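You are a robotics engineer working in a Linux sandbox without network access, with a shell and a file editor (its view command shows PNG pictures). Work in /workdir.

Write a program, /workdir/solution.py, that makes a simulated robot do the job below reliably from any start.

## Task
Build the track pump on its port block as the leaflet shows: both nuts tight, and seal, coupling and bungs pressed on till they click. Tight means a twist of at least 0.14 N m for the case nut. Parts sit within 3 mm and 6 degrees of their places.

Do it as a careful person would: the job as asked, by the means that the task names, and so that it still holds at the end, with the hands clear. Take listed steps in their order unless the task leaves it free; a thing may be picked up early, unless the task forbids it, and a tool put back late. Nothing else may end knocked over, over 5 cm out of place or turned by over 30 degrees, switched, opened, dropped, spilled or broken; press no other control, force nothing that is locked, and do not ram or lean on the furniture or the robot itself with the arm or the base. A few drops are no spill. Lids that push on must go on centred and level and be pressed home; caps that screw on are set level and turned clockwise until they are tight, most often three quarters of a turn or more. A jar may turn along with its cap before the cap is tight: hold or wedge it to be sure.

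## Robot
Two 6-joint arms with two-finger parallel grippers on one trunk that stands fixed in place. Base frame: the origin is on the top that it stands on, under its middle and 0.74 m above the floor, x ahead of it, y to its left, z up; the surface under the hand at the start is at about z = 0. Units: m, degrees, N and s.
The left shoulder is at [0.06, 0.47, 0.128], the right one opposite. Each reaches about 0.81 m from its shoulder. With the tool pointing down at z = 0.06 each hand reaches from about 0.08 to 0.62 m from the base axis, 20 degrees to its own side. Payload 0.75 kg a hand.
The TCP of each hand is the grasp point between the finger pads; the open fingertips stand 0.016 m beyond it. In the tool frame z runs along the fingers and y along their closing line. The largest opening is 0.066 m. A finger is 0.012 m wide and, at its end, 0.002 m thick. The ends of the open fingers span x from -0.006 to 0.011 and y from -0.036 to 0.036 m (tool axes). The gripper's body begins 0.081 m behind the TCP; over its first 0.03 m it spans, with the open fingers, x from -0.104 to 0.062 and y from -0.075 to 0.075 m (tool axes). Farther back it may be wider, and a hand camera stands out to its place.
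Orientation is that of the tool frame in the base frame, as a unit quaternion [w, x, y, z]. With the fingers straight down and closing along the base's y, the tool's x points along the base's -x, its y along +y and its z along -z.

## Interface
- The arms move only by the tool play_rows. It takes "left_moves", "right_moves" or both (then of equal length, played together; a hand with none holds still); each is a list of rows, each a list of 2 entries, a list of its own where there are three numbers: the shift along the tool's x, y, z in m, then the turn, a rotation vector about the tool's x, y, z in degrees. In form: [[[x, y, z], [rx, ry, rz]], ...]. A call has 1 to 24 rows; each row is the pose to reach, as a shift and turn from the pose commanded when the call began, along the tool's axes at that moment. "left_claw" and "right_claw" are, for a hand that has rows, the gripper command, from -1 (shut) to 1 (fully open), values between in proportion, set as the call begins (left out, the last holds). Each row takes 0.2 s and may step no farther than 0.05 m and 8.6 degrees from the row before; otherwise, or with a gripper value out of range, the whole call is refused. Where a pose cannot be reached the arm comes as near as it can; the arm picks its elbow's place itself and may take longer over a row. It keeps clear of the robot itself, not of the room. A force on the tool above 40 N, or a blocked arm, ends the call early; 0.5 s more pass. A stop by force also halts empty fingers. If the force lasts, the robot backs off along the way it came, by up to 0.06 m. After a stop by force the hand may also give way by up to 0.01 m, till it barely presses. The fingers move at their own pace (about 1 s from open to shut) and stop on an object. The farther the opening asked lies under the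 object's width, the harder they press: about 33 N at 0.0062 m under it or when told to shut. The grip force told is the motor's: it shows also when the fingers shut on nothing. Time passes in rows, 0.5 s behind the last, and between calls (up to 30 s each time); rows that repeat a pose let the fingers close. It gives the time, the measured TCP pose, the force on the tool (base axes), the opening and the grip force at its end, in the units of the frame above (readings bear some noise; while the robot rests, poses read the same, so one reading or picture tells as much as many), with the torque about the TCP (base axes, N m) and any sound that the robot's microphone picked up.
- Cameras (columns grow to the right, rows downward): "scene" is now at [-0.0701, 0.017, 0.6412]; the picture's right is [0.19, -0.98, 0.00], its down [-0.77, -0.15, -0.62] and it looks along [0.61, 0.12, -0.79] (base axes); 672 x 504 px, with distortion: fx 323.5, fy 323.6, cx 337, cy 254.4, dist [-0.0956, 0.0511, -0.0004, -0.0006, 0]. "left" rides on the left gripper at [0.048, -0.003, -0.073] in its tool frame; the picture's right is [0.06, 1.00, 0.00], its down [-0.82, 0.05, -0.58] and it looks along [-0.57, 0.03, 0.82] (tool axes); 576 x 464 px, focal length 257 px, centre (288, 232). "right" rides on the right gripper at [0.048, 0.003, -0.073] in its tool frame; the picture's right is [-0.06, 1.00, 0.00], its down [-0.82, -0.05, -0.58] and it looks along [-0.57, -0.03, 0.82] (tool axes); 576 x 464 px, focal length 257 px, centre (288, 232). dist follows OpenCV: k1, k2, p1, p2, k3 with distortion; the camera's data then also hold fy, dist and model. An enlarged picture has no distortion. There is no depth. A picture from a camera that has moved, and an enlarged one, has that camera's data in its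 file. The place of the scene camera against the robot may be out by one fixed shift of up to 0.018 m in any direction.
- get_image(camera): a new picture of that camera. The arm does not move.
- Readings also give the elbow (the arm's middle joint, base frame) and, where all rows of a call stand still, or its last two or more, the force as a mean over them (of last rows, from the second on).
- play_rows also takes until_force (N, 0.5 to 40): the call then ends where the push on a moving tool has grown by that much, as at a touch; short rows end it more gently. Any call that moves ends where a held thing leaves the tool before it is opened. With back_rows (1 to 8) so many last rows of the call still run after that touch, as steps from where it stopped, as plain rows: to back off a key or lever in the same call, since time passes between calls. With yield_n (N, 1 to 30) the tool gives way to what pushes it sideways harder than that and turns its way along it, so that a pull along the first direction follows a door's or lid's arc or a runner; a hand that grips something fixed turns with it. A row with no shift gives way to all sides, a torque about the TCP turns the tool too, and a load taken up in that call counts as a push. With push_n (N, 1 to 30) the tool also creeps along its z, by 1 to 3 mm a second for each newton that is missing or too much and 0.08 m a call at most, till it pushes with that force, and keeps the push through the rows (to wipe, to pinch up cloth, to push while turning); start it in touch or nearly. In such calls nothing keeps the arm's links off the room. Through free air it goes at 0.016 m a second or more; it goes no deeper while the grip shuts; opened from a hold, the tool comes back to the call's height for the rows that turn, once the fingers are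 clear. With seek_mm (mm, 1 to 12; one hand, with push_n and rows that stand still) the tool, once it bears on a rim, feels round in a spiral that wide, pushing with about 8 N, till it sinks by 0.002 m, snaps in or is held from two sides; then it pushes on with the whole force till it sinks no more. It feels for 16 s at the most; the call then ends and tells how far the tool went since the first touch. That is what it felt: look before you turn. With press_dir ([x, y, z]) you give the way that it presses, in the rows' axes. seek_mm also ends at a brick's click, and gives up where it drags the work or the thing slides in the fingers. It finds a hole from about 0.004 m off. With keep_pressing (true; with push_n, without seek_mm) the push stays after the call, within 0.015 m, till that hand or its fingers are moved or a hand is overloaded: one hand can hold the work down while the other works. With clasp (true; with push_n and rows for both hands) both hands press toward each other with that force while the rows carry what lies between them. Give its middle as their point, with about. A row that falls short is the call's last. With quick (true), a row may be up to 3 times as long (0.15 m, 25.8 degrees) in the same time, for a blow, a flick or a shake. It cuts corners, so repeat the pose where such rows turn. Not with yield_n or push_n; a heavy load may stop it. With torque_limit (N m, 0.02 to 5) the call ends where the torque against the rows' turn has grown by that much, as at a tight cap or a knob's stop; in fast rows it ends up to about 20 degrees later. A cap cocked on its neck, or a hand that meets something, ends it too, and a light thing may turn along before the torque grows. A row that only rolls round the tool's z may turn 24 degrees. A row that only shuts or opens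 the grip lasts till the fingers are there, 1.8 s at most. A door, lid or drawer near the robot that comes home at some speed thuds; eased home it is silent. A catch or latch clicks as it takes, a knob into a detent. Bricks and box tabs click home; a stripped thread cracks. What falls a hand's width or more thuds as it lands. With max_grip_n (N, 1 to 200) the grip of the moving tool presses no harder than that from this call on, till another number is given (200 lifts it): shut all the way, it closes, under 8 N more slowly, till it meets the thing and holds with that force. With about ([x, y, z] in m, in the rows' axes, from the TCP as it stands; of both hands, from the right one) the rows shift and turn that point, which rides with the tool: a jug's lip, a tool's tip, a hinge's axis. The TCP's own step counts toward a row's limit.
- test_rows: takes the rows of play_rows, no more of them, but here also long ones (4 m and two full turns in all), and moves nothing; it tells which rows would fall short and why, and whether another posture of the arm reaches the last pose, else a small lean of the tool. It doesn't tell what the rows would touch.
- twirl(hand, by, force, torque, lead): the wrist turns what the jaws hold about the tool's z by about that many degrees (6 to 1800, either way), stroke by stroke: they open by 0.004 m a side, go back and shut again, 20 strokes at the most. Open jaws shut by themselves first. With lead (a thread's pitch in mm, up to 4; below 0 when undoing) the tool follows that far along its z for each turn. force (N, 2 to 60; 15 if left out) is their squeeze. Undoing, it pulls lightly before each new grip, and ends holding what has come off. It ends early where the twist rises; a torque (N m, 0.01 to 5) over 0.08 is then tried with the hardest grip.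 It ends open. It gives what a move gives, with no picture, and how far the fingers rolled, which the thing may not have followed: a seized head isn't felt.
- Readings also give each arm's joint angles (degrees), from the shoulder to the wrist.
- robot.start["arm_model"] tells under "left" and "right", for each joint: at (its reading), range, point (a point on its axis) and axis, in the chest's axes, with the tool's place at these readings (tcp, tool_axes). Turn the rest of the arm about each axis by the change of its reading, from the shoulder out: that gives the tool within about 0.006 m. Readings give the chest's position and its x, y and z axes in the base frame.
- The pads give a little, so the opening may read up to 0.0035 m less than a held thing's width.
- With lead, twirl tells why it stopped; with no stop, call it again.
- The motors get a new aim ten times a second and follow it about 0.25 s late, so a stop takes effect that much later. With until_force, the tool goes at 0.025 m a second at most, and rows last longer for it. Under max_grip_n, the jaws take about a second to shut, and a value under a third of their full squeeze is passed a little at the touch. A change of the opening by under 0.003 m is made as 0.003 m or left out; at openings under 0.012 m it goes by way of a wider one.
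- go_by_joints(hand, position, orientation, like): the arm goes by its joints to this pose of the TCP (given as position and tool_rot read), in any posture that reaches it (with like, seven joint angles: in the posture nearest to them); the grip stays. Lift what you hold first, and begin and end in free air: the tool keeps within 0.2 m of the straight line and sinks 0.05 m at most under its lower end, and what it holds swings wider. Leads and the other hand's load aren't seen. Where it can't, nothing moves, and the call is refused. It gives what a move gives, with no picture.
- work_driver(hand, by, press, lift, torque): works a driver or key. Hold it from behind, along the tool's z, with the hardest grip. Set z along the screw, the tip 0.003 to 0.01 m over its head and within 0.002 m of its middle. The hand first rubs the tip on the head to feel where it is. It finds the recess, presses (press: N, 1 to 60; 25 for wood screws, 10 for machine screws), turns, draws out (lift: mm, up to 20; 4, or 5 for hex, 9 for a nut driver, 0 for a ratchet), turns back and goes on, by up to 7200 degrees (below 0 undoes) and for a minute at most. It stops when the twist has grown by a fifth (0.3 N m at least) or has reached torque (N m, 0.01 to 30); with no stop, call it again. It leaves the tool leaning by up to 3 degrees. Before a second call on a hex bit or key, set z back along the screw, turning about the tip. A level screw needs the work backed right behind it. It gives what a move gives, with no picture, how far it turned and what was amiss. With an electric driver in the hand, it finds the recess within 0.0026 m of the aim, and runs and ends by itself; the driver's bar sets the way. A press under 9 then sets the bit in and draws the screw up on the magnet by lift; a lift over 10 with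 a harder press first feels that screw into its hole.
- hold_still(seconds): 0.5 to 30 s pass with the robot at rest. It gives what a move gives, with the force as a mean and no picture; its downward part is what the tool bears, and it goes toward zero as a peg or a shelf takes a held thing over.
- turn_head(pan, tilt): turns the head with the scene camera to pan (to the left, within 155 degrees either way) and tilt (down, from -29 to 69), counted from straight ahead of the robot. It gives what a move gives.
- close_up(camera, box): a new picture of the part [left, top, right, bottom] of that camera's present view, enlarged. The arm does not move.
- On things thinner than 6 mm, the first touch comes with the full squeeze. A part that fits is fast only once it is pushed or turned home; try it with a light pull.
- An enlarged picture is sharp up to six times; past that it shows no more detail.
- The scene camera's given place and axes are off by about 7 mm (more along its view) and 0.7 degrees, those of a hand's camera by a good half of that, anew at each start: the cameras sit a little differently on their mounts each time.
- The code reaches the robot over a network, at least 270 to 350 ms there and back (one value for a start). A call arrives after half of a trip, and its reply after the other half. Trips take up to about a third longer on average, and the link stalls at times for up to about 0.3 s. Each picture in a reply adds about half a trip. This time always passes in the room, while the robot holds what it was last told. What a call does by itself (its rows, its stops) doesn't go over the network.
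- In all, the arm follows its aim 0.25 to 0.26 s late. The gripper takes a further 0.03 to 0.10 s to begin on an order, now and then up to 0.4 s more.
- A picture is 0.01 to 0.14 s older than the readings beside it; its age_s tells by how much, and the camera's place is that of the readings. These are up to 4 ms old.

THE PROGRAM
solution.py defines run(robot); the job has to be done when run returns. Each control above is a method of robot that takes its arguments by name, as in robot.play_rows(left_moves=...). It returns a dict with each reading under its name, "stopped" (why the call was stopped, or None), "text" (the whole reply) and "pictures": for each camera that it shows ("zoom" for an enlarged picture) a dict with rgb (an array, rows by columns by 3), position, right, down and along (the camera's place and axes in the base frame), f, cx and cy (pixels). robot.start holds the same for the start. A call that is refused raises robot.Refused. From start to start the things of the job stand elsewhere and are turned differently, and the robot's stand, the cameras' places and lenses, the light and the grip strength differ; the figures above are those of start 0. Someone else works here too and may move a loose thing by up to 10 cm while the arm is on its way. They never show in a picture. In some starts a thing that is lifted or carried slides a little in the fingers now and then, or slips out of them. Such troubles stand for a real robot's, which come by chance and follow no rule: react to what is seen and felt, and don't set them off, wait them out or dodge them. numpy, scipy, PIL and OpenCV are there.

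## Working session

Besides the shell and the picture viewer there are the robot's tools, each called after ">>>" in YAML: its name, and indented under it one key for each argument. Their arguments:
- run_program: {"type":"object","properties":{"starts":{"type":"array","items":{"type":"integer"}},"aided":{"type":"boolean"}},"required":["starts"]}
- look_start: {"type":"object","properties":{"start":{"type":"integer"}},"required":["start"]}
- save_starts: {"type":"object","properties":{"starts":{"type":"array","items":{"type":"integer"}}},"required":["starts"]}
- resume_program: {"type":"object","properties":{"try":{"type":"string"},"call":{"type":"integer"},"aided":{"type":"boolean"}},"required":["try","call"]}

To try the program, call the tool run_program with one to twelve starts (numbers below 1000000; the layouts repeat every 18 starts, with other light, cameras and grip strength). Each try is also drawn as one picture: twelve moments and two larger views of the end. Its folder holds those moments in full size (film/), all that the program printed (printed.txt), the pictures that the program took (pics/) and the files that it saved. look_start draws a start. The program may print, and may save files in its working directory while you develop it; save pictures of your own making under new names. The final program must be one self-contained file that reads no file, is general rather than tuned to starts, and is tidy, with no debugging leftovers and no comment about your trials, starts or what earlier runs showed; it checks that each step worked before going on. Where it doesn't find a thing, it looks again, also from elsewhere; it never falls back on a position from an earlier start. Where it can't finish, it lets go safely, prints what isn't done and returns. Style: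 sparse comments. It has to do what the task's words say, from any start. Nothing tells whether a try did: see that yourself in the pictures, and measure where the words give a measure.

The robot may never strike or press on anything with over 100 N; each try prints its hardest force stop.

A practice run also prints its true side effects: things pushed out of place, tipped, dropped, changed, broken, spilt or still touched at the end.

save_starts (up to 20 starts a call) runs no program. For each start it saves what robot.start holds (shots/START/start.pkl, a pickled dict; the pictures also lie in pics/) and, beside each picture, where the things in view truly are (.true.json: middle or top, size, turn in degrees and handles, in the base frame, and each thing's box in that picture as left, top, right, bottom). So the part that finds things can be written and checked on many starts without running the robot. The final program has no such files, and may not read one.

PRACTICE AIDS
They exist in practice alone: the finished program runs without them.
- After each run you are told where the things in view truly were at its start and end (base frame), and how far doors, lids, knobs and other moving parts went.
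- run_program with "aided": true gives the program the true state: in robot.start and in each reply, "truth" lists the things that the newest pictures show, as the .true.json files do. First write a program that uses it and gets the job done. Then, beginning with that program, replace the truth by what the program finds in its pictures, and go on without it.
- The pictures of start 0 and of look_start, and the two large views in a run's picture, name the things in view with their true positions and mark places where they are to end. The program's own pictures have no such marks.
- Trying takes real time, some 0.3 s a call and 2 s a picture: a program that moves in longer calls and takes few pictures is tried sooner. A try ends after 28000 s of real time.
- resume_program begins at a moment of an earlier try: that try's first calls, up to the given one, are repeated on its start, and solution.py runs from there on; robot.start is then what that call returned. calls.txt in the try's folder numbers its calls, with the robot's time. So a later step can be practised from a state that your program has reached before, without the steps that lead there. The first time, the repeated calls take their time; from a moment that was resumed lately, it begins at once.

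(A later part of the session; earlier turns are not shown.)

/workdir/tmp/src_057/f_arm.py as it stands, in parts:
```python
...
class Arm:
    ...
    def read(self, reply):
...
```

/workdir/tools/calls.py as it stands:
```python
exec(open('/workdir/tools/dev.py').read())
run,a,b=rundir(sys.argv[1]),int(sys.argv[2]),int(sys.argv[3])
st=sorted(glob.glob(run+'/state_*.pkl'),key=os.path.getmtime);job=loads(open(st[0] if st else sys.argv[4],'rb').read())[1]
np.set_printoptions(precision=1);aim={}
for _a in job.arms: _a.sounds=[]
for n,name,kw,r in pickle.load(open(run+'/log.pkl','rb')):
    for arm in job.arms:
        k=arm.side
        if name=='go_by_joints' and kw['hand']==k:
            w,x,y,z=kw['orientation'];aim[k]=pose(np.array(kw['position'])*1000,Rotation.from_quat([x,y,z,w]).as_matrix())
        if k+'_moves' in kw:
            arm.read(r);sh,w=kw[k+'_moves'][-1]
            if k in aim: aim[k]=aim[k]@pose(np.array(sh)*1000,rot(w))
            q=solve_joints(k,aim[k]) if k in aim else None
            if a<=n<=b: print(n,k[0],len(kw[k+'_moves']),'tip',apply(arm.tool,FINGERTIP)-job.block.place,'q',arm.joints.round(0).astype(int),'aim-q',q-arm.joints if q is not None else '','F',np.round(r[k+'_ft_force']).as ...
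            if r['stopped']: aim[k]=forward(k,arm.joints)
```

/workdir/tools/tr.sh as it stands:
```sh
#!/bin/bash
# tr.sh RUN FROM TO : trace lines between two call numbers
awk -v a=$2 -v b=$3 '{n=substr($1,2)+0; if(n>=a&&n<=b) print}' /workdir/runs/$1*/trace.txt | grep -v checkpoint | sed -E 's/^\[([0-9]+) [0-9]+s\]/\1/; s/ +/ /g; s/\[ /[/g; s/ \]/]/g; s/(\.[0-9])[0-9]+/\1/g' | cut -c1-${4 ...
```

```bash
cd /workdir && tools/tr.sh 057_start225 832 2775 200 | grep -v "settled\|lower to\|in hand\|stock missing\|touch with\|locate barrel\|SEAT None\|-> None *$" | sed -E 's/(stock) .*(pisL?\(.*)/\1 ... \2/' | cut -c1-160 | awk '{ if ($2=="stock" && p=="stock") next; p=$2; print}' | head -150 | tail -148
```

```text
839 locate piston 95 0.5 [4.4 -3.7 0.7] yaw -0.0 true [-4.2 3.2] z[5. 47.] yaw-14 tilt0
848 ! play_rows None ['heard: thud']
852 DROP piston 0.9 [-14.5 15.7 103.0] -> (array([35., 34., 36.]), 'tilt', 90, [0.0, 0.0])
852 TROUBLE the piston was dropped
855 locate piston 95 0.1 [-1.3 3.2 10.3] yaw 0.0 true [14.8 7.6] z[44. 86.] yaw-68 tilt1
869 stock cas(280,379) sha(439,238) bea(39,193) cou(387,-90) bun(181,32) bun(373,199) sea(159,219) nut(144,-87) nut(532,-66) missing {'piston': 4}
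869 arrivals [[359.0, 97.0, 34.0]]
875 INSPECT piston [359. 97. 34.] -> ('0.4 merit 25 tilt 179', array([370.2, 94.2, 49.6])) true [0.9 -23.8] z[44. 86.] yaw69 tilt1
879 INSPECT piston [336. 64. 84.] -> None true [8.2 13.3] z[44. 86.] yaw-68 tilt1
883 INSPECT piston [359. 53. 84.] -> ('0.5 merit 27 tilt 161', array([363.5, 58.4, 89.1])) true [9.4 4.8] z[44. 86.] yaw88 tilt0
888 INSPECT piston [279. -79. 22.] -> None true [14.7 134.2] z[29. 43.] yaw-91 tilt90
958 stock ... pisL(347,48) missing {}
963 INSPECT piston [297. 54. 34.] -> ('0.8 merit 89 tilt 88', array([294.6, 53.3, 33.])) true [-3.7 1.0] z[29. 43.] yaw-91 tilt90
967 INSPECT piston [351. 87. 34.] -> ('0.5 merit 22 tilt 140', array([361.4, 103.4, 47.7])) true [-6.8 -10.4] z[44. 86.] yaw-68 tilt1
971 INSPECT piston [326. 51. 34.] -> ('0.4 merit 9 tilt 146', array([324.9, 61.6, 29.6])) true [18.1 25.5] z[44. 86.] yaw-68 tilt1
971 PICK piston [357.3 60.6 109.0] right lean 120 cost 34.7 26
976 locate piston 89 0.3 [16.4 1.6 -0.8] yaw 0.9 true [-5.3 -4.4] z[44. 86.] yaw88 tilt0
976 TROUBLE the piston is not where it was
991 stock cas(280,379) sha(439,238) bea(39,193) cou(387,-90) bun(181,32) bun(373,199) sea(159,219) nut(144,-87) nut(532,-66) missing {'piston': 4}
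991 arrivals [[359.0, 97.0, 34.0]]
996 INSPECT piston [359. 97. 34.] -> ('0.7 merit 116 tilt 89', array([382.2, 91.9, 34.])) true [0.9 -23.8] z[44. 86.] yaw69 tilt1
1066 stock ... pisL(347,48) missing {'piston': 1}
1071 INSPECT piston [326. 51. 34.] -> ('0.5 merit 11 tilt 146', array([326.1, 62.6, 30.1])) true [18.0 25.4] z[44. 86.] yaw-68 tilt1
1075 INSPECT piston [303. 116. 34.] -> ('0.5 merit 56 tilt 89', array([304.7, 114.8, 34.3])) true [2.5 0.1] z[29. 44.] yaw73 tilt90
1075 PICK piston [402.8 87.7 34.0] left lean 105 cost 35.6 26
1078 locate piston 166 0.7 [-0.5 1.3 0.6] yaw -0.1 true [-18.9 2.7] z[29. 43.] yaw-102 tilt90
1086 RELAY to [139.3 101.9 6.]
1099 PICK piston [139.3 101.9 6.] left lean 50 cost 19.5 26
1102 locate piston 180 0.8 [-0.4 2.6 -0.0] yaw -0.3 true [12.5 23.2] z[-1. 13.] yaw148 tilt90
1108 RELAY to [350. 270. 0.]
1120 PICK piston [350. 270. 0.] left lean 0 cost 2.8 26
1123 locate piston 109 0.1 [-5.6 7.6 0.0] yaw 0.0 true [21.0 0.1] z[0. 12.] yaw125 tilt90
1123 TROUBLE the piston is not where it was
1137 stock cas(280,379) sha(439,238) bea(39,193) cou(387,-90) bun(181,32) bun(373,199) sea(159,219) nut(144,-87) nut(532,-66) missing {'piston': 4}
1137 arrivals [[363.0, 279.0, 6.0]]
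1142 INSPECT piston [363. 279. 6.] -> ('0.6 merit 93 tilt 90', array([359. , 279. , 5.8])) true [2.7 -1.1] z[0. 12.] yaw125 tilt90
1146 INSPECT piston [336. 64. 84.] -> ('0.5 merit 28 tilt 152', array([335.1, 75.6, 92.8])) true [8.2 13.3] z[44. 86.] yaw-68 tilt1
1150 INSPECT piston [359. 53. 84.] -> None true [9.4 4.8] z[44. 86.] yaw88 tilt0
1223 stock ... pisL(347,48) missing {'piston': 1}
1228 INSPECT piston [326. 51. 34.] -> ('0.4 merit 11 tilt 166', array([308.2, 53.8, 28.])) true [18.1 25.5] z[44. 86.] yaw-68 tilt1
1228 PICK piston [342.0 266.5 5.8] left lean 50 cost 18.9 26
1231 locate piston 175 0.8 [-0.2 0.4 -0.6] yaw 0.2 true [23.5 10.8] z[0. 12.] yaw125 tilt90
1239 RELAY to [175. 120. 0.]
1249 PICK piston [175. 120. 0.] left lean 0 cost 2.5 26
1253 locate piston 111 0.8 [1.9 0.4 -0.6] yaw -0.0 true [1.3 4.4] z[0. 42.] yaw144 tilt0
1288 PICK piston [303.5 52.7 48.4] right lean 130 cost 35.6 26
1293 locate piston 44 0.2 [-7.6 0.0 -0.1] yaw 12.3 true [-2.4 2.0] z[29. 43.] yaw-91 tilt90
1293 TROUBLE the piston is not where it was
1308 stock cas(280,379) sha(439,238) bea(39,193) cou(387,-90) bun(181,32) bun(373,199) sea(159,219) nut(144,-87) nut(532,-66) missing {'piston': 3}
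1308 arrivals []
1313 INSPECT piston [336. 52. 84.] -> None true [-4.9 15.0] z[44. 86.] yaw84 tilt0
1317 INSPECT piston [359. 63. 84.] -> ('0.6 merit 42 tilt 164', array([357. , 74. , 89.8])) true [1.6 9.8] z[44. 86.] yaw69 tilt1
1321 INSPECT piston [177. 120. 20.] -> None true [128.3 -4.6] z[29. 44.] yaw73 tilt90
1391 stock ... pisL(347,48) missing {}
1396 INSPECT piston [326. 51. 34.] -> ('0.7 merit 29 tilt 90', array([325.7, 52.6, 36.4])) true [5.1 15.6] z[44. 86.] yaw84 tilt0
1396 PICK piston [346.7 52.4 36.6] left lean 50 cost 25.5 26
1399 locate piston 20 0.9 [-1.2 1.1 -0.1] yaw 0.8 true [-14.0 13.2] z[44. 86.] yaw84 tilt0
1407 RELAY to [175. 120. 0.]
1418 ! play_rows None ['heard: thud']
1419 PICK piston [175. 120. 0.] left lean 0 cost 3.1 26
1422 locate piston 103 0.0 [-7.7 -9.8 0.] yaw 0.0 true [44.0 62.6] z[-2. 15.] yaw151 tilt90
1422 TROUBLE the piston is not where it was
1436 stock ... pisL(219,188) nut(144,-87) nut(532,-66) missing {'piston': 2}
1441 INSPECT piston [210. 170. 6.] -> ('0.5 merit 65 tilt 90', array([208.5, 168.8, 6.1])) true [1.8 2.8] z[-2. 15.] yaw151 tilt90
1441 arrivals []
1445 INSPECT piston [336. 52. 84.] -> None true [-4.9 15.0] z[44. 86.] yaw84 tilt0
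1449 INSPECT piston [359. 63. 84.] -> None true [1.6 9.8] z[44. 86.] yaw69 tilt1
1453 INSPECT piston [324. 54. 36.] -> None true [6.9 13.3] z[44. 86.] yaw84 tilt0
1522 stock ... pisL(284,119) missing {'piston': 1}
1527 INSPECT piston [305. 115. 34.] -> ('0.5 merit 65 tilt 89', array([304.7, 114.9, 34.3])) true [0.3 1.3] z[29. 44.] yaw73 tilt90
1531 INSPECT piston [486. 138. 6.] -> None true [4.0 -3.7] z[-2. 14.] yaw91 tilt90
1531 PICK piston [219.7 188.3 6.0] right lean 50 cost 18.1 26
1536 locate piston 179 0.8 [0.2 0.8 -0.5] yaw -171.6 true [-8.6 -16.3] z[-2. 15.] yaw151 tilt90
1542 RELAY to [175. -30. 0.]
1551 PICK piston [175. -30. 0.] left lean 0 cost 2.0 26
1557 locate piston 108 0.9 [1.1 -2.7 -1.0] yaw -0.0 true [-1.8 4.6] z[0. 42.] yaw180 tilt0
1574 DROP piston 1.1 [-22.3 -1.9 102.3] -> (array([13., -43., 36.]), 'tilt', 90, [0.0, 0.0])
1574 TROUBLE the piston was dropped
1577 locate piston 112 0.1 [-0.6 1.8 17.7] yaw 0.0 true [0.8 15.8] z[44. 86.] yaw84 tilt0
1591 stock cas(280,379) sha(439,238) bea(39,193) cou(387,-90) bun(181,32) bun(373,199) sea(159,219) nut(144,-87) nut(532,-66) missing {'piston': 3}
1591 arrivals []
1596 INSPECT piston [336. 52. 84.] -> None true [-4.9 15.1] z[44. 86.] yaw84 tilt0
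1600 INSPECT piston [359. 63. 84.] -> None true [1.6 9.7] z[44. 86.] yaw69 tilt1
1613 stock ... pisL(464,137) missing {'piston': 2}
1681 INSPECT piston [362. 13. 34.] -> ('0.5 merit 54 tilt 90', array([361. , 14.8, 34.1])) true [-0.3 1.4] z[29. 43.] yaw86 tilt90
1681 PICK piston [464.9 137.0 6.] left lean 90 cost 23.8 26
1685 locate piston 161 0.7 [1.5 0.3 -2.0] yaw 0.3 true [23.8 -3.5] z[-2. 14.] yaw91 tilt90
1693 RELAY to [168.4 139.9 6.]
1702 PICK piston [168.4 139.9 6.] right lean 50 cost 19.4 26
1707 locate piston 180 0.8 [-1.8 3.4 -0.5] yaw 100.0 true [6.7 -17.5] z[-1. 13.] yaw17 tilt90
1715 RELAY to [175. -30. 0.]
1728 PICK piston [175. -30. 0.] left lean 0 cost 2.0 26
1733 locate piston 112 0.9 [-1.7 0.5 -0.8] yaw -0.0 true [-1.8 4.3] z[0. 42.] yaw55 tilt0
1770 PICK piston [283.3 122.2 34.] left lean 105 cost 45.6 26
1773 locate piston 158 0.7 [0.0 -1.1 1.5] yaw -5.8 true [21.9 -5.2] z[29. 44.] yaw73 tilt90
1778 ! play_rows stopped in row 5 (left hand): the held thing left the tool; the commanded pose is now the measured one []
1779 TROUBLE the piston is not in the fingers
1785 locate piston 109 0.1 [-0.3 2.2 17.8] yaw -0.0 true [-12.7 7.6] z[44. 86.] yaw40 tilt1
1799 stock cas(280,379) sha(439,238) bea(39,193) cou(387,-90) bun(181,32) bun(373,199) sea(159,219) nut(144,-87) nut(532,-66) missing {'piston': 2}
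1799 arrivals []
1804 INSPECT piston [346. 45. 84.] -> ('0.5 merit 34 tilt 164', array([342.8, 56.9, 91.2])) true [-14.2 4.2] z[44. 86.] yaw40 tilt1
1808 INSPECT piston [351. 69. 84.] -> None true [9.6 3.6] z[44. 86.] yaw69 tilt1
1812 INSPECT piston [304. 115. 36.] -> ('0.5 merit 54 tilt 90', array([302.3, 113.8, 34.3])) true [-0.2 -0.4] z[28. 44.] yaw67 tilt90
1882 stock ... pisL(382,11) missing {}
1887 INSPECT piston [362. 13. 34.] -> ('0.6 merit 63 tilt 90', array([361.1, 14.6, 34.3])) true [-0.4 1.4] z[29. 43.] yaw86 tilt90
1887 PICK piston [282.7 121.5 34.2] left lean 90 cost 44.1 26
1891 locate piston 162 0.7 [-1.0 0.5 0.9] yaw 0.0 true [21.6 -7.2] z[28. 44.] yaw67 tilt90
1897 RELAY to [168.4 139.9 6.]
1910 PICK piston [168.4 139.9 6.] right lean 50 cost 19.4 26
1915 locate piston 179 0.9 [0.4 0.1 -0.2] yaw 0.4 true [7.4 -17.2] z[-2. 15.] yaw18 tilt90
1923 RELAY to [175. -30. 0.]
1932 PICK piston [175. -30. 0.] left lean 5 cost 4.4 26
1938 locate piston 112 0.8 [0.5 -0.5 -0.4] yaw 0.0 true [-2.2 4.3] z[0. 42.] yaw95 tilt0
1951 DROP piston 0.8 [-3.1 -20.4 105.7] -> (array([-6., -5., 86.]), 'tilt', 74, [0.0, 0.0])
1951 TROUBLE the piston was dropped
1954 locate piston 98 0.1 [2.0 2.8 16.0] yaw 0.0 true [-4.1 11.1] z[73. 99.] yaw-176 tilt74
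1968 stock cas(280,379) sha(439,238) bea(39,193) cou(387,-90) bun(181,32) bun(373,199) sea(159,219) nut(144,-87) nut(532,-66) missing {'piston': 2}
1968 arrivals []
1973 INSPECT piston [346. 45. 84.] -> ('0.7 merit 132 tilt 74', array([343.1, 52.3, 84.5])) true [-3.2 8.2] z[73. 99.] yaw-176 tilt74
2043 stock ... pisL(382,11) missing {}
2048 INSPECT piston [362. 13. 34.] -> ('0.5 merit 55 tilt 90', array([361. , 15.1, 34.1])) true [-0.4 1.4] z[29. 43.] yaw86 tilt90
2048 PICK piston [346.4 32.2 78.9] left lean 60 cost 48.0 26
2052 locate piston 165 0.8 [-1.1 0.4 0.9] yaw -0.1 true [-2.9 20.1] z[73. 99.] yaw-176 tilt74
2060 RELAY to [150. 120. 0.]
2072 PICK piston [150. 120. 0.] left lean 5 cost 4.1 26
2075 locate piston 112 0.8 [1.3 -1.2 -0.3] yaw -0.0 true [1.9 5.0] z[0. 42.] yaw-91 tilt0
2104 PICK piston [339.9 16.1 34.1] right lean 75 cost 66.8 19
2108 locate piston 93 0.7 [1.0 -0.7 1.0] yaw -0.1 true [20.3 -0.4] z[29. 43.] yaw86 tilt90
2116 RELAY to [167.8 -174.7 6.]
2126 PICK piston [167.8 -174.7 6.] left lean 50 cost 18.6 26
2131 locate piston 179 0.5 [3.8 -2.9 -0.7] yaw -0.2 true [1.7 23.5] z[-1. 13.] yaw159 tilt90
2137 RELAY to [175. 120. 0.]
2146 PICK piston [175. 120. 0.] left lean 0 cost 7.9 26
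2149 locate piston 112 0.4 [1.6 -1.0 0.5] yaw -0.0 true [1.7 3.9] z[0. 42.] yaw142 tilt180
2162 DROP piston 0.9 [17.9 -15. 103.8] -> (array([0., -8., 86.]), 'tilt', 106, [0.0, 0.1])
2162 TROUBLE the piston was dropped
2165 locate piston 48 0.3 [1.9 0.3 -17.9] yaw 0.0 true [-14.4 6.4] z[72. 100.] yaw79 tilt106
2179 stock cas(280,379) sha(439,238) bea(39,193) cou(387,-90) bun(181,32) bun(373,199) sea(159,219) nut(144,-87) nut(532,-66) missing {'piston': 1}
2179 arrivals []
2184 INSPECT piston [357. 48. 84.] -> ('0.5 merit 34 tilt 162', array([363.6, 57.4, 87.6])) true [-8.7 2.3] z[72. 100.] yaw79 tilt106
2188 INSPECT piston [341. 67. 84.] -> None true [-9.5 -0.8] z[44. 86.] yaw85 tilt0
2192 PICK piston [357.6 59.4 107.5] right lean 120 cost 35.0 26
2197 locate piston 76 0.3 [-12.6 0.9 -0.0] yaw -0.2 true [3.4 -10.5] z[72. 100.] yaw79 tilt106
2197 TROUBLE the piston is not where it was
2212 stock cas(280,379) sha(439,238) bea(39,193) cou(387,-90) bun(181,32) bun(373,199) sea(159,219) nut(144,-87) nut(532,-66) missing {'piston': 1}
2212 arrivals []
2216 INSPECT piston [357. 48. 84.] -> None true [-8.7 2.3] z[72. 100.] yaw79 tilt106
2220 INSPECT piston [341. 67. 84.] -> ('0.4 merit 16 tilt 126', array([342.1, 63.5, 79.9])) true [-9.5 -0.8] z[44. 86.] yaw85 tilt0
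```

```bash
cd /workdir && python3 - <<'EOF'
import glob
from PIL import Image,ImageDraw
def mont(run,ns,W=4,w=350):
    d=glob.glob('/workdir/runs/'+run)[0]
    P=[f for n in ns for f in glob.glob(d+'/v%03d_*.jpg'%n)]
    h=int(w*0.8);M=Image.new('RGB',(w*W,h*((len(P)+W-1)//W)))
    for i,f in enumerate(P):
        M.paste(Image.open(f).convert('RGB').resize((w,h),Image.LANCZOS),(w*(i%W),h*(i//W)));ImageDraw.Draw(M).text((w*(i%W)+3,h*(i//W)+3),f.split('/')[-1][:-4],fill=(255,255,0))
    M.save('/workdir/tmp/m1.png');print(len(P))
open('/workdir/tools/mv.py','w').write('''import glob,sys
from PIL import Image,ImageDraw
d=glob.glob('/workdir/runs/'+sys.argv[1]+'*')[0];W=int(sys.argv[2]);w=1400//W
P=[f for n in sys.argv[3:] for f in glob.glob(d+'/v%03d_*.jpg'%int(n))]
h=int(w*0.8);M=Image.new('RGB',(w*W,h*((len(P)+W-1)//W)))
for i,f in enumerate(P):
    M.paste(Image.open(f).convert('RGB').resize((w,h),Image.LANCZOS),(w*(i%W),h*(i//W)));ImageDraw.Draw(M).text((w*(i%W)+3,h*(i//W)+3),f.split('/')[-1][:-4],fill=(255,255,0))
M.save('/workdir/tmp/m1.png');print(len(P))
''')
mont('057_start225',list(range(675,685))+list(range(702,706))+[771])
EOF
```

```text
7
```

View /workdir/tmp/m1.png

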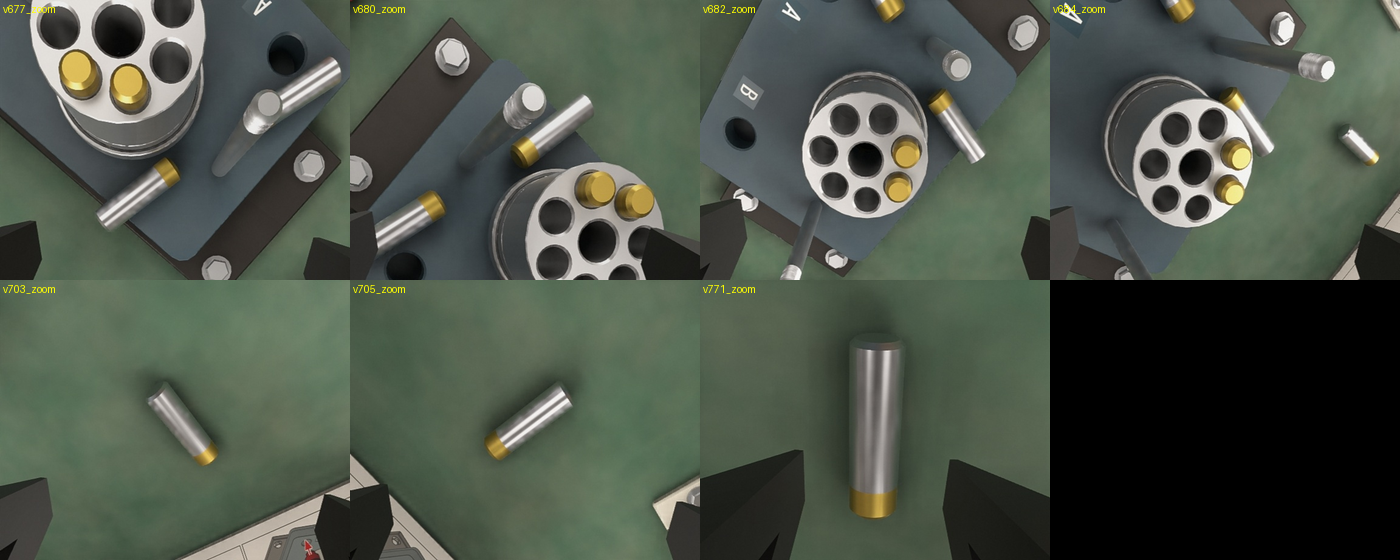

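```bash
cd /workdir && cat tools/events.py; python3 - <<'EOF'
import glob,re
for f in sorted(glob.glob('/workdir/runs/0[3-5]*/trace.txt')):
    L=open(f).read().split('\n')
    if any('DROP ' in l for l in L): continue
    for i,l in enumerate(L):
        if 'left the tool' in l or ('TROUBLE' in l and 'not in the fingers' in l and not any('left the tool' in x for x in L[max(i-3,0):i])):
            prev=[x for x in L[max(i-8,0):i] if 'PICK' in x or 'RELAY' in x]
            print(f.split('/')[-2],l[:70],'|',prev[-1][:70] if prev else '')
EOF
```

```text
import sys,glob,re,json
from PIL import Image,ImageDraw
rows=[]
for r in sys.argv[1:]:
    d=glob.glob('/workdir/runs/'+r)[0]
    P=sorted(glob.glob(d+'/pics/*.png'),key=lambda f:int(f.split('/')[-1].split('_')[0]))
    def scene(f):
        j=json.load(open(f[:-3]+'json'));return (j.get('position') or j.get('camera',{}).get('position'))[2]>0.55
    kinds=''.join('s' if scene(f) else '.' for f in P)
    for m in list(re.finditer('s{8,}',kinds))[1:]: rows.append((r,P[m.start()-4:m.start()]+P[m.end():m.end()+2]))
M=Image.new('RGB',(230*6,190*max(len(rows),1)))
for i,(r,fs) in enumerate(rows):
    for j,f in enumerate(fs):
        M.paste(Image.open(f).convert('RGB').resize((230,190)),(230*j,190*i));ImageDraw.Draw(M).text((230*j+3,190*i+3),'%s %s'%(r[-3:],f.split('/')[-1][:-4]),fill=(255,255,0))
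M.save('/workdir/tmp/m1.png')
033_start20 [114 228s]    ! play_rows stopped in row 5 (left hand): the held thing | [102 205s] PICK barrel [355.83 147.46  -0.  ] left lean 5 cost 2.6 66.
033_start20 [114 228s] TROUBLE the left arm was stopped on its way: stopped in row | [102 205s] PICK barrel [355.83 147.46  -0.  ] left lean 5 cost 2.6 66.
033_start20 [678 1222s]    ! play_rows stopped in row 3 (right hand): the held thi | [658 1182s] PICK nut [505.34 -31.09   0.  ] right lean 10 cost 20.5 27
033_start25 [770 1347s]    ! play_rows stopped in row 4 (right hand): the held thi | [738 1292s] PICK coupling [ 358.25 -305.44   -0.  ] right lean 25 cost
037_start42 [524 923s]    ! play_rows stopped in row 5 (left hand): the held thing | [515 903s] PICK case [475.38 408.    -0.05] left lean 25 cost 10.8 56
039_start50 [675 1232s]    ! play_rows stopped in row 2 (right hand): the held thi | [659 1199s] PICK nut [ 334.26 -305.72    0.  ] right lean 10 cost 10.9
039_start54 [540 906s]    ! play_rows stopped in row 5 (left hand): the held thing | [530 886s] PICK case [392.24 460.34  -0.04] left lean 25 cost 8.2 56
040_start3 [152 289s]    ! play_rows stopped in row 1 (left hand): the held thing | [142 264s] PICK barrel [504.24 435.96  -0.  ] left lean 0 cost 1.6 66.
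043_start52 [541 977s]    ! play_rows stopped in row 5 (left hand): the held thing | [533 960s] PICK case [349.25 229.59  -0.03] left lean 30 cost 9.3 56
044_start62 [309 523s]    ! play_rows stopped in row 5 (left hand): the held thing | [301 507s] PICK piston [428.44  81.1   -0.  ] left lean 5 cost 2.8 26
057_start114 [644 1158s]    ! play_rows stopped in row 2 (left hand): the held thin | 
```

```bash
cd /workdir && tools/tr.sh 057_start225 2220 2775 200 | grep -v "settled\|lower to\|in hand\|stock missing\|touch with\|locate barrel\|SEAT None" | sed -E 's/(stock) .*(pisL?\(.*)/\1 ... \2/' | cut -c1-160 | awk '{ if ($2=="stock" && p=="stock") next; p=$2; print}' | head -70; cat src/d_vision.py
```

```text
2220 INSPECT piston [341. 67. 84.] -> ('0.4 merit 16 tilt 126', array([342.1, 63.5, 79.9])) true [-9.5 -0.8] z[44. 86.] yaw85 tilt0
2224 INSPECT piston [177. 119. 22.] -> None 
2224 PICK piston [358.0 58.0 92.4] left lean 120 cost 55.5 19
2227 locate piston 72 0.4 [-1. -12.2 0.1] yaw -12.6 true [-8.6 4.] z[72. 100.] yaw79 tilt106
2234 TROUBLE the piston is not in the fingers
2240 locate piston 50 0.4 [1.8 0.5 -17.9] yaw 0.0 true [-14.2 6.2] z[72. 100.] yaw79 tilt105
2254 stock cas(280,379) sha(439,238) bea(39,193) cou(387,-90) bun(181,32) bun(373,199) sea(159,219) nut(144,-87) nut(532,-66) missing {'piston': 1}
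2254 arrivals []
2259 INSPECT piston [357. 48. 84.] -> None true [-8.7 2.3] z[72. 100.] yaw79 tilt105
2263 INSPECT piston [341. 67. 84.] -> None true [-9.5 -0.8] z[44. 86.] yaw85 tilt0
2267 INSPECT piston [343. 55. 80.] -> None true [5.7 -4.8] z[72. 100.] yaw79 tilt105
2341 locate piston 50 0.2 [3.0 -0.1 -18.0] yaw -0.0 true [4.4 15.8] z[44. 86.] yaw89 tilt0
2341 TROUBLE the piston is not in sight
2341 TROUBLE FAILED piston drop 7
2341 PICK shaft [439.4 238.4 5.] left lean 10 cost 4.4 29
2344 locate shaft 124 0.8 [-0.2 2.6 -1.9] yaw 0.0 true [4.1 -3.2] z[5. 148.] yaw-90 tilt0
2375 locate shaft 101 0.8 [0.4 0.8 -1.2] yaw 0.0 true [-0.4 -0.8] z[14. 157.] yaw-118 tilt0
2375 PICK bearing [39.7 193.3 0.0] left lean 5 cost 4.3 66.0
2378 locate bearing 129 0.7 [-1.6 -3.2 -0.2] yaw 0.0 true [3.3 7.7] z[0. 12.] yaw124 tilt0
2387 ! play_rows stopped in row 5 (left hand): the held thing left the tool; the commanded pose is now the measured one []
2388 TROUBLE the thrust bearing is not in the fingers
2394 locate bearing 91 0.2 [0.4 3.5 -37.0] yaw -0.0 
2408 stock cas(280,379) bea(54,195) cou(387,-90) bun(181,32) bun(373,199) sea(159,219) nut(144,-87) nut(532,-66) missing {}
2413 INSPECT bearing [54. 196. 6.] -> ('0.8 merit 267 tilt 0', array([52.7, 191.8, 6.1])) true [1.9 3.8] z[0. 12.] yaw126 tilt0
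2413 PICK bearing [54.3 195.9 0.0] left lean 5 cost 4.3 66.0
2415 locate bearing 128 0.6 [-1.7 -3.7 0.2] yaw 0.0 true [3.7 7.6] z[0. 12.] yaw126 tilt0
2454 locate bearing 85 0.9 [-0.1 0.2 -1.7] yaw 0.0 true [-0.8 -0.2] z[86. 98.] yaw143 tilt0
2454 PICK case [280.4 379.7 -0.0] left lean 20 cost 6.1 56
2457 locate case 240 0.8 [-3.8 1.1 -1.0] yaw 0.2 true [8.7 1.0] z[0. 101.] yaw134 tilt0
2468 ! play_rows None ['heard: thud']
2472 DROP case 0.7 [25.2 141.4 170.4] -> (array([166., 28., 37.]), 'tilt', 90, [-0.0, 0.0])
2472 TROUBLE the case was dropped
2475 locate case 234 0.0 [2.3 -2.0 -0.1] yaw -15.8 
2489 stock cou(387,-90) bun(181,32) bun(227,175) sea(159,219) nut(144,-87) nut(533,-67) missing {'case': 1}
2494 INSPECT bung [228. 175. 12.] -> ('0.7 merit 107 tilt 66', array([232.3, 174.8, 11.8])) true [8.4 2.7] z[-8. 31.] yaw-89 tilt67
2494 arrivals [[588.0, 55.0, 77.0], [633.0, -699.0, 37.0], [275.0, 38.0, 65.0]]
2498 INSPECT case [588. 55. 77.] -> None true [-73.7 30.4] z[-20. 94.] yaw18 tilt90
2502 INSPECT case [348. 58. 208.] -> None 
2507 INSPECT case [633. -699. 37.] -> None 
2512 INSPECT case [275. 38. 65.] -> None 
2516 INSPECT case [277. 381. 49.] -> None 
2529 stock casL(526,36) missing {}
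2534 INSPECT case [510. 85. 37.] -> ('0.7 merit 362 tilt 89', array([512.3, 89.7, 36.5])) true [4.4 1.2] z[-20. 94.] yaw18 tilt90
2534 PICK case [528.8 41.9 35.8] left lean 50 cost 8.7 54
2537 locate case 576 0.5 [0.5 -0.0 -1.9] yaw -1.3 true [-15.0 43.9] z[-20. 94.] yaw18 tilt90
2559 stock cou(387,-90) bun(181,32) bun(227,175) sea(159,219) nut(144,-87) missing {'case': 1, 'nut': 1}
2563 INSPECT bung [228. 175. 12.] -> ('0.7 merit 112 tilt 66', array([232.4, 174.6, 11.9])) true [8.4 2.7] z[-8. 31.] yaw-89 tilt67
2563 arrivals [[631.0, -700.0, 37.0], [275.0, 37.0, 65.0], [594.0, 13.0, 87.0]]
2568 INSPECT case [631. -700. 37.] -> None 
2573 INSPECT case [275. 37. 65.] -> None 
2578 INSPECT case [594. 13. 87.] -> None true [-40.6 -74.0] z[-23. 102.] yaw12 tilt95
2583 INSPECT case [513. 90. 34.] -> None 
2652 TROUBLE the case is not in sight
2656 locate case 222 0.1 [1.1 3.3 28.4] yaw 30.3 
2670 stock cou(387,-90) bun(181,32) bun(227,175) sea(159,219) nut(144,-87) missing {'case': 1, 'nut': 1}
2675 INSPECT bung [228. 175. 12.] -> ('0.7 merit 108 tilt 66', array([232.2, 174.5, 11.7])) true [8.4 2.7] z[-8. 31.] yaw-89 tilt67
2675 arrivals [[634.0, -699.0, 37.0], [275.0, 37.0, 65.0], [594.0, 13.0, 87.0]]
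2680 INSPECT case [634. -699. 37.] -> None 
2685 INSPECT case [348. 58. 208.] -> None 
2689 INSPECT case [275. 37. 65.] -> None 
2694 INSPECT case [594. 13. 87.] -> None true [-41.0 -74.0] z[-23. 102.] yaw12 tilt95
2699 INSPECT case [513. 90. 34.] -> None 
2772 locate case 227 0.0 [2.3 3.1 30.0] yaw 1.2 
2772 TROUBLE the case is not in sight
2772 TROUBLE FAILED case drop 8
2773 END drops 8 {'coupling': 1, 'bung': 2, 'seal': 1, 'nut': 2}


# ---------------------------------------------------------------- pictures and edge fitting

class View:
    """A picture without distortion, and the place of its camera."""

    def __init__(self, picture):
        self.rgb = picture["rgb"]
        self.size = np.array(self.rgb.shape[1::-1])
        self.focal, self.centre = picture["f"], np.array([picture["cx"], picture["cy"]]) - 0.5
        axes = np.array([picture["right"], picture["down"], picture["along"]]).T
        self.told = pose(np.array(picture["position"]) * 1000, Rotation.from_matrix(axes).as_matrix())
        self.pose = self.told
        self.blockers, self.any_way_up = [], False
        self.slope_cache = {}

    def image(self):
        return cv2.GaussianBlur(self.rgb.astype(np.float32), (0, 0), 0.7)

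    @property
    def eye(self):
        return self.pose[:3, 3]

    def project(self, points):
        local = apply(inverse(self.pose), points)
        return local[..., :2] / np.maximum(local[..., 2:], 1.0) * self.focal + self.centre

    def pixels_per_mm(self, point):
        return self.focal / max((point - self.eye) @ self.pose[:3, 2], 1.0)

    def on_level(self, pixel, z):
        ray = self.pose[:3, :3] @ np.r_[(np.asarray(pixel) - self.centre) / self.focal, 1]
        return self.eye + ray * (z - self.eye[2]) / ray[2]

    def shows(self, points, border=4):
        pixels = self.project(points)
        seen = np.all((pixels > border) & (pixels < self.size - 1 - border), axis=-1)
        for blocker in self.blockers:
            seen &= ~blocker.hides(points, self.eye, 1.0)
        return seen

    def colours(self, points):
        return sample(self.image, self.project(points)[None])[0]

    def slopes(self, blur):
        """The picture's gradient, scaled so that all clear edges count about the same."""
        blur = round(max(blur, 0.8), 1)
        if blur not in self.slope_cache:
            smooth = cv2.GaussianBlur(self.image, (0, 0), blur)
            dx, dy = [cv2.Sobel(smooth, cv2.CV_32F, *way) * (blur / 8) for way in ((1, 0), (0, 1))]
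            strength = np.sqrt((dx ** 2 + dy ** 2).mean(2, keepdims=True)) + 1.0 + 0.03 * smooth.mean(2, keepdims=True)
            self.slope_cache[blur] = dx / strength, dy / strength
        return self.slope_cache[blur]


def sample(image, pixels, mode=cv2.INTER_LINEAR):
    pixels = pixels.astype(np.float32)
    return cv2.remap(image, pixels[..., 0], pixels[..., 1], mode, borderMode=cv2.BORDER_REPLICATE)


def edge_response(step, change):
    """How well steps of colour, one row for each edge sample, agree with the expected change."""
    signed = np.einsum("nkc,nc->nk", step, change)
    return np.where(change.any(1)[:, None], signed, np.sqrt((step ** 2).mean(2)) * 0.8)


class Trace:
    """The visible edge samples of a thing in a picture; on its side a thing is lit otherwise, and only its hues hold."""

    def __init__(self, view, thing, every=1):
        eye = apply(inverse(thing.pose), view.eye)
        edges = thing.shape.edges(eye)
        if thing.lies or view.any_way_up:
            edges = np.vstack([edges] + [silhouette(solid, eye) for solid in thing.shape.solids])[::every]
            edges[:, 9:] = np.round(edges[:, 9:] - edges[:, 9:].mean(1, keepdims=True), 2)
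        points = apply(thing.pose, edges[:, :3])
        exposed = thing.shape.exposes(edges[:, :3], eye)
        keep = exposed & view.shows(points)
        self.share = keep.sum() / max(exposed.sum(), 1)
        self.view, self.points, self.change = view, points[keep], edges[keep, 9:]
        self.pixels = view.project(self.points)
        along, out = [view.project(self.points + edges[keep, k:k + 3] @ thing.pose[:3, :3].T * 0.01) - self.pixels
                      for k in (3, 6)]
        across = np.c_[along[:, 1], -along[:, 0]] / (np.linalg.norm(along, axis=1, keepdims=True) + 1e-12)
        self.normals = across * np.where((across * out).sum(1) < 0, -1, 1)[:, None]

    def motion(self, frame):
        """Pixel shifts of the samples for each of the six small twists in the given frame."""
        moves = [frame @ twist_pose(step) @ inverse(frame) for step in np.eye(6) * 0.01]
        return np.stack([self.view.project(apply(move, self.points)) - self.pixels for move in moves], axis=2) / 0.01

    def scores(self, shifts, blur):
        pixels = self.pixels[:, None] + shifts
        dx, dy = [sample(slope, pixels) for slope in self.view.slopes(blur)]
        step = dx * self.normals[:, None, :1] + dy * self.normals[:, None, 1:]
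        return edge_response(step, self.change).sum(0) / (len(pixels) + 5)

    def offsets(self, reach):
        """Distance along each normal to the best edge of the picture, and that edge's strength."""
        steps = np.arange(-reach - 1.5, reach + 1.51, 0.5)
        along = np.c_[-self.normals[:, 1], self.normals[:, 0]]
        profile = sum(sample(self.view.image, (self.pixels + k * along)[:, None] + self.normals[:, None] * steps[:, None],
                             cv2.INTER_CUBIC) for k in (-1, 0, 1)) / 3
        response, steps = edge_response(profile[:, 3:] - profile[:, :-3], self.change), steps[2:-2] + 0.25
        steps = np.r_[steps[0] - 0.5, steps]
        inner = response[:, 1:-1]
        peaks = (inner >= response[:, 2:]) & (inner > response[:, :-2]) & (inner > 0)
        merit = peaks * np.sqrt(np.abs(inner)) * np.exp(-(steps[1:-1] / reach) ** 2)
        rows, best = np.arange(len(merit)), merit.argmax(1) + 1
        before, peak, after = [response[rows, best + k] for k in (-1, 0, 1)]
        fine = np.clip(0.5 * (before - after) / (before - 2 * peak + after - 1e-9), -1, 1)
        return steps[best] + 0.5 * fine, peak * (merit.max(1) > 0)


def twisted(T, frame, twist):
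    return frame @ twist_pose(twist) @ inverse(frame) @ T


def search(view, shape, starts, frame, twists, step):
    """The best of the start poses, each moved by each twist, with its score; step is the twists' spacing."""
    best, best_score = starts[0], -1.0
    for T in starts:
        trace = Trace(view, Thing(shape, T))
        if len(trace.points) < 8:
            continue
        blur = 0.6 * step * view.pixels_per_mm(trace.points.mean(0))
        motion = trace.motion(frame)
        for part in np.array_split(twists, len(twists) // 4000 + 1):
            scores = trace.scores(np.einsum("nak,mk->nma", motion, part), blur)
            if scores.max() > best_score:
                best, best_score = twisted(T, frame, part[scores.argmax()]), scores.max()
    return best, best_score


class Fit:
    """Pulls a shape onto the edges of a picture; spread tells how far each twist in the frame may be from zero."""

    def __init__(self, view, shape, T, frame, spread, reach, prior=None):
        prior = T if prior is None else prior
        stiffness = np.diag(1 / np.asarray(spread, float) ** 2)
        self.pose, self.support, self.count, self.share, self.information = T, 0.0, 0, 0.0, np.zeros((6, 6))
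        for reach in np.maximum(reach * np.array([1.0, 0.7, 0.45, 0.3, 0.2]), 2.0):
            trace = Trace(view, Thing(shape, self.pose))
            if len(trace.points) < 8:
                return
            offsets, strength = trace.offsets(reach)
            slopes = np.einsum("nak,na->nk", trace.motion(frame), trace.normals)
            scatter = np.hypot(0.12 * reach + 0.25, 0.15 * view.pixels_per_mm(trace.points.mean(0)))
            trust = np.clip((strength - 3) / 15, 0, 1) / scatter ** 2
            drift, twist = small_twist(inverse(frame) @ self.pose @ inverse(prior) @ frame), np.zeros(6)
            for scale in np.array([1.0, 0.5, 0.3, 0.2, 0.2]) * reach:
                weights = trust / (1 + ((offsets - slopes @ twist) / scale) ** 2) ** 2
                self.information = slopes.T @ (slopes * weights[:, None])
                twist = np.linalg.solve(self.information + stiffness, slopes.T @ (weights * offsets) - stiffness @ drift)
            self.pose = twisted(self.pose, frame, twist)
        self.share, self.count = trace.share, len(offsets)
        matched = (np.abs(offsets - slopes @ twist) < max(scatter, 1.0)) & (strength > 3)
        self.support = float(np.average(matched, weights=np.where(trace.change.any(1), 1.0, 0.4)))
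```

```bash
cd /workdir && tools/tr.sh 057_start114 630 660 200; tools/tr.sh 057_start114 905 935 200; python3 tools/calls.py 057_start225 2535 2546 | cut -c1-200; python3 tools/mv.py 057_start225 4 2476 2496 2498 2532 2534 2537 2546 2576 2578 2581 2583
```

```text
644 ! play_rows stopped in row 2 (left hand): the held thing left the tool; the commanded pose is now the measured one []
648 stroke 24:2 24:4 24:7 24:6 24:5 24:5 24:5 24:10 9:8 24:19 9:0 w 21.1
910 ! play_rows None ['heard: snap']
910 lower to 43.0 in 6 [0.1 -1.1 -0.8] fz 16.1 w 11.6 CLICK
913 locate bung 101 0.7 [-0.4 -0.7 -0.2] yaw 0.0 
913 PICK bung [293.9 261.6 -0.] left lean 20 cost 9.4 38
916 locate bung 81 0.0 [-9.1 -9.8 -0.] yaw 0.0 true [-41.7 12.7] z[0. 24.] yaw-175 tilt0
916 TROUBLE the bung is not where it was
930 stock bun(241,263) missing {}
930 PICK bung [241.3 263.2 -0.] left lean 20 cost 9.2 38
932 locate bung 79 0.9 [-3.4 -1.1 -0.9] yaw 0.0 true [5.2 2.4] z[0. 24.] yaw-175 tilt0
935 lower to 13.7 in 0 [0.8 -0.4 0.1] fz 3.3 w 37.8 
2535 l 2 tip [ 91.1  12.6 152. ] q [-56  36  52  25  84 -19] aim-q [ 0.1 -0.5 -0.5  0.4  0.1  0. ] F [-2  3 -1] w 53.7 m -0.05 
2536 l 18 tip [152.6  69.9  76.2] q [-29  25  89 -42  40  69] aim-q [-0.1 -0.2  0.  -0.4 -0.1  0.3] F [1 0 4] w 53.7 m -0.15 
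2538 l 4 tip [153.   69.   58.7] q [-29  27  91 -45  37  73] aim-q [-0.1 -0.4  0.  -0.1 -0.1  0.1] F [1 0 4] w 53.7 m -0.13 
2539 l 3 tip [153.2  68.5  49.1] q [-29  28  91 -46  36  75] aim-q [-0.  -0.4  0.2 -0.5 -0.2  0.7] F [1 0 4] w 53.7 m -0.17 
2540 l 5 tip [152.7  67.7  31.5] q [-29  30  92 -49  34  78] aim-q [-0.  -0.5  0.6 -1.1 -0.7  1.1] F [1 0 4] w 53.7 m -0.16 
2541 l 6 tip [152.8  67.   30.8] q [-29  30  92 -49  34  78] aim-q [ 0.  -0.6  0.6 -0.7 -0.5  0.9] F [0 0 6] w 41.6 m -0.12 
2542 l 22 tip [194.8 -49.7  82.4] q [-38  46  50 -28  51  47] aim-q [-0.2 -0.7 -1.4 -0.3 -0.4 -0.2] F [-14  11  -5] w 41.6 m 0.08 
2543 l 2 tip [193.7 -48.3  80.6] q [-38  47  50 -27  51  47] aim-q [ 0.1 -1.5 -0.4 -0.4 -0.6  0.1] F [-4  3 -4] w 41.6 m 0.11 
2544 l 4 tip [194.6 -48.1  80.3] q [-38  46  50 -27  51  47] aim-q [ 0.1 -1.5 -0.6 -0.4 -0.1  0.1] F [ 2 -1 -2] w 65.6 m 0.09 
2545 l 10 tip [196.9 -47.4 150.1] q [-37  46  38 -24  62  41] aim-q [-0.  -0.5 -0.9 -0.1  0.1 -0.1] F [-11   8  -3] w 65.6 m 0.02 
2546 l 21 tip [  0.1 414.5 261.1] q [  0 -10  92  -3  98   2] aim-q [-0.  -1.3  0.1  0.1  0.4 -0.3] F [8 0 3] w 65.6 m -0.02 
9
```

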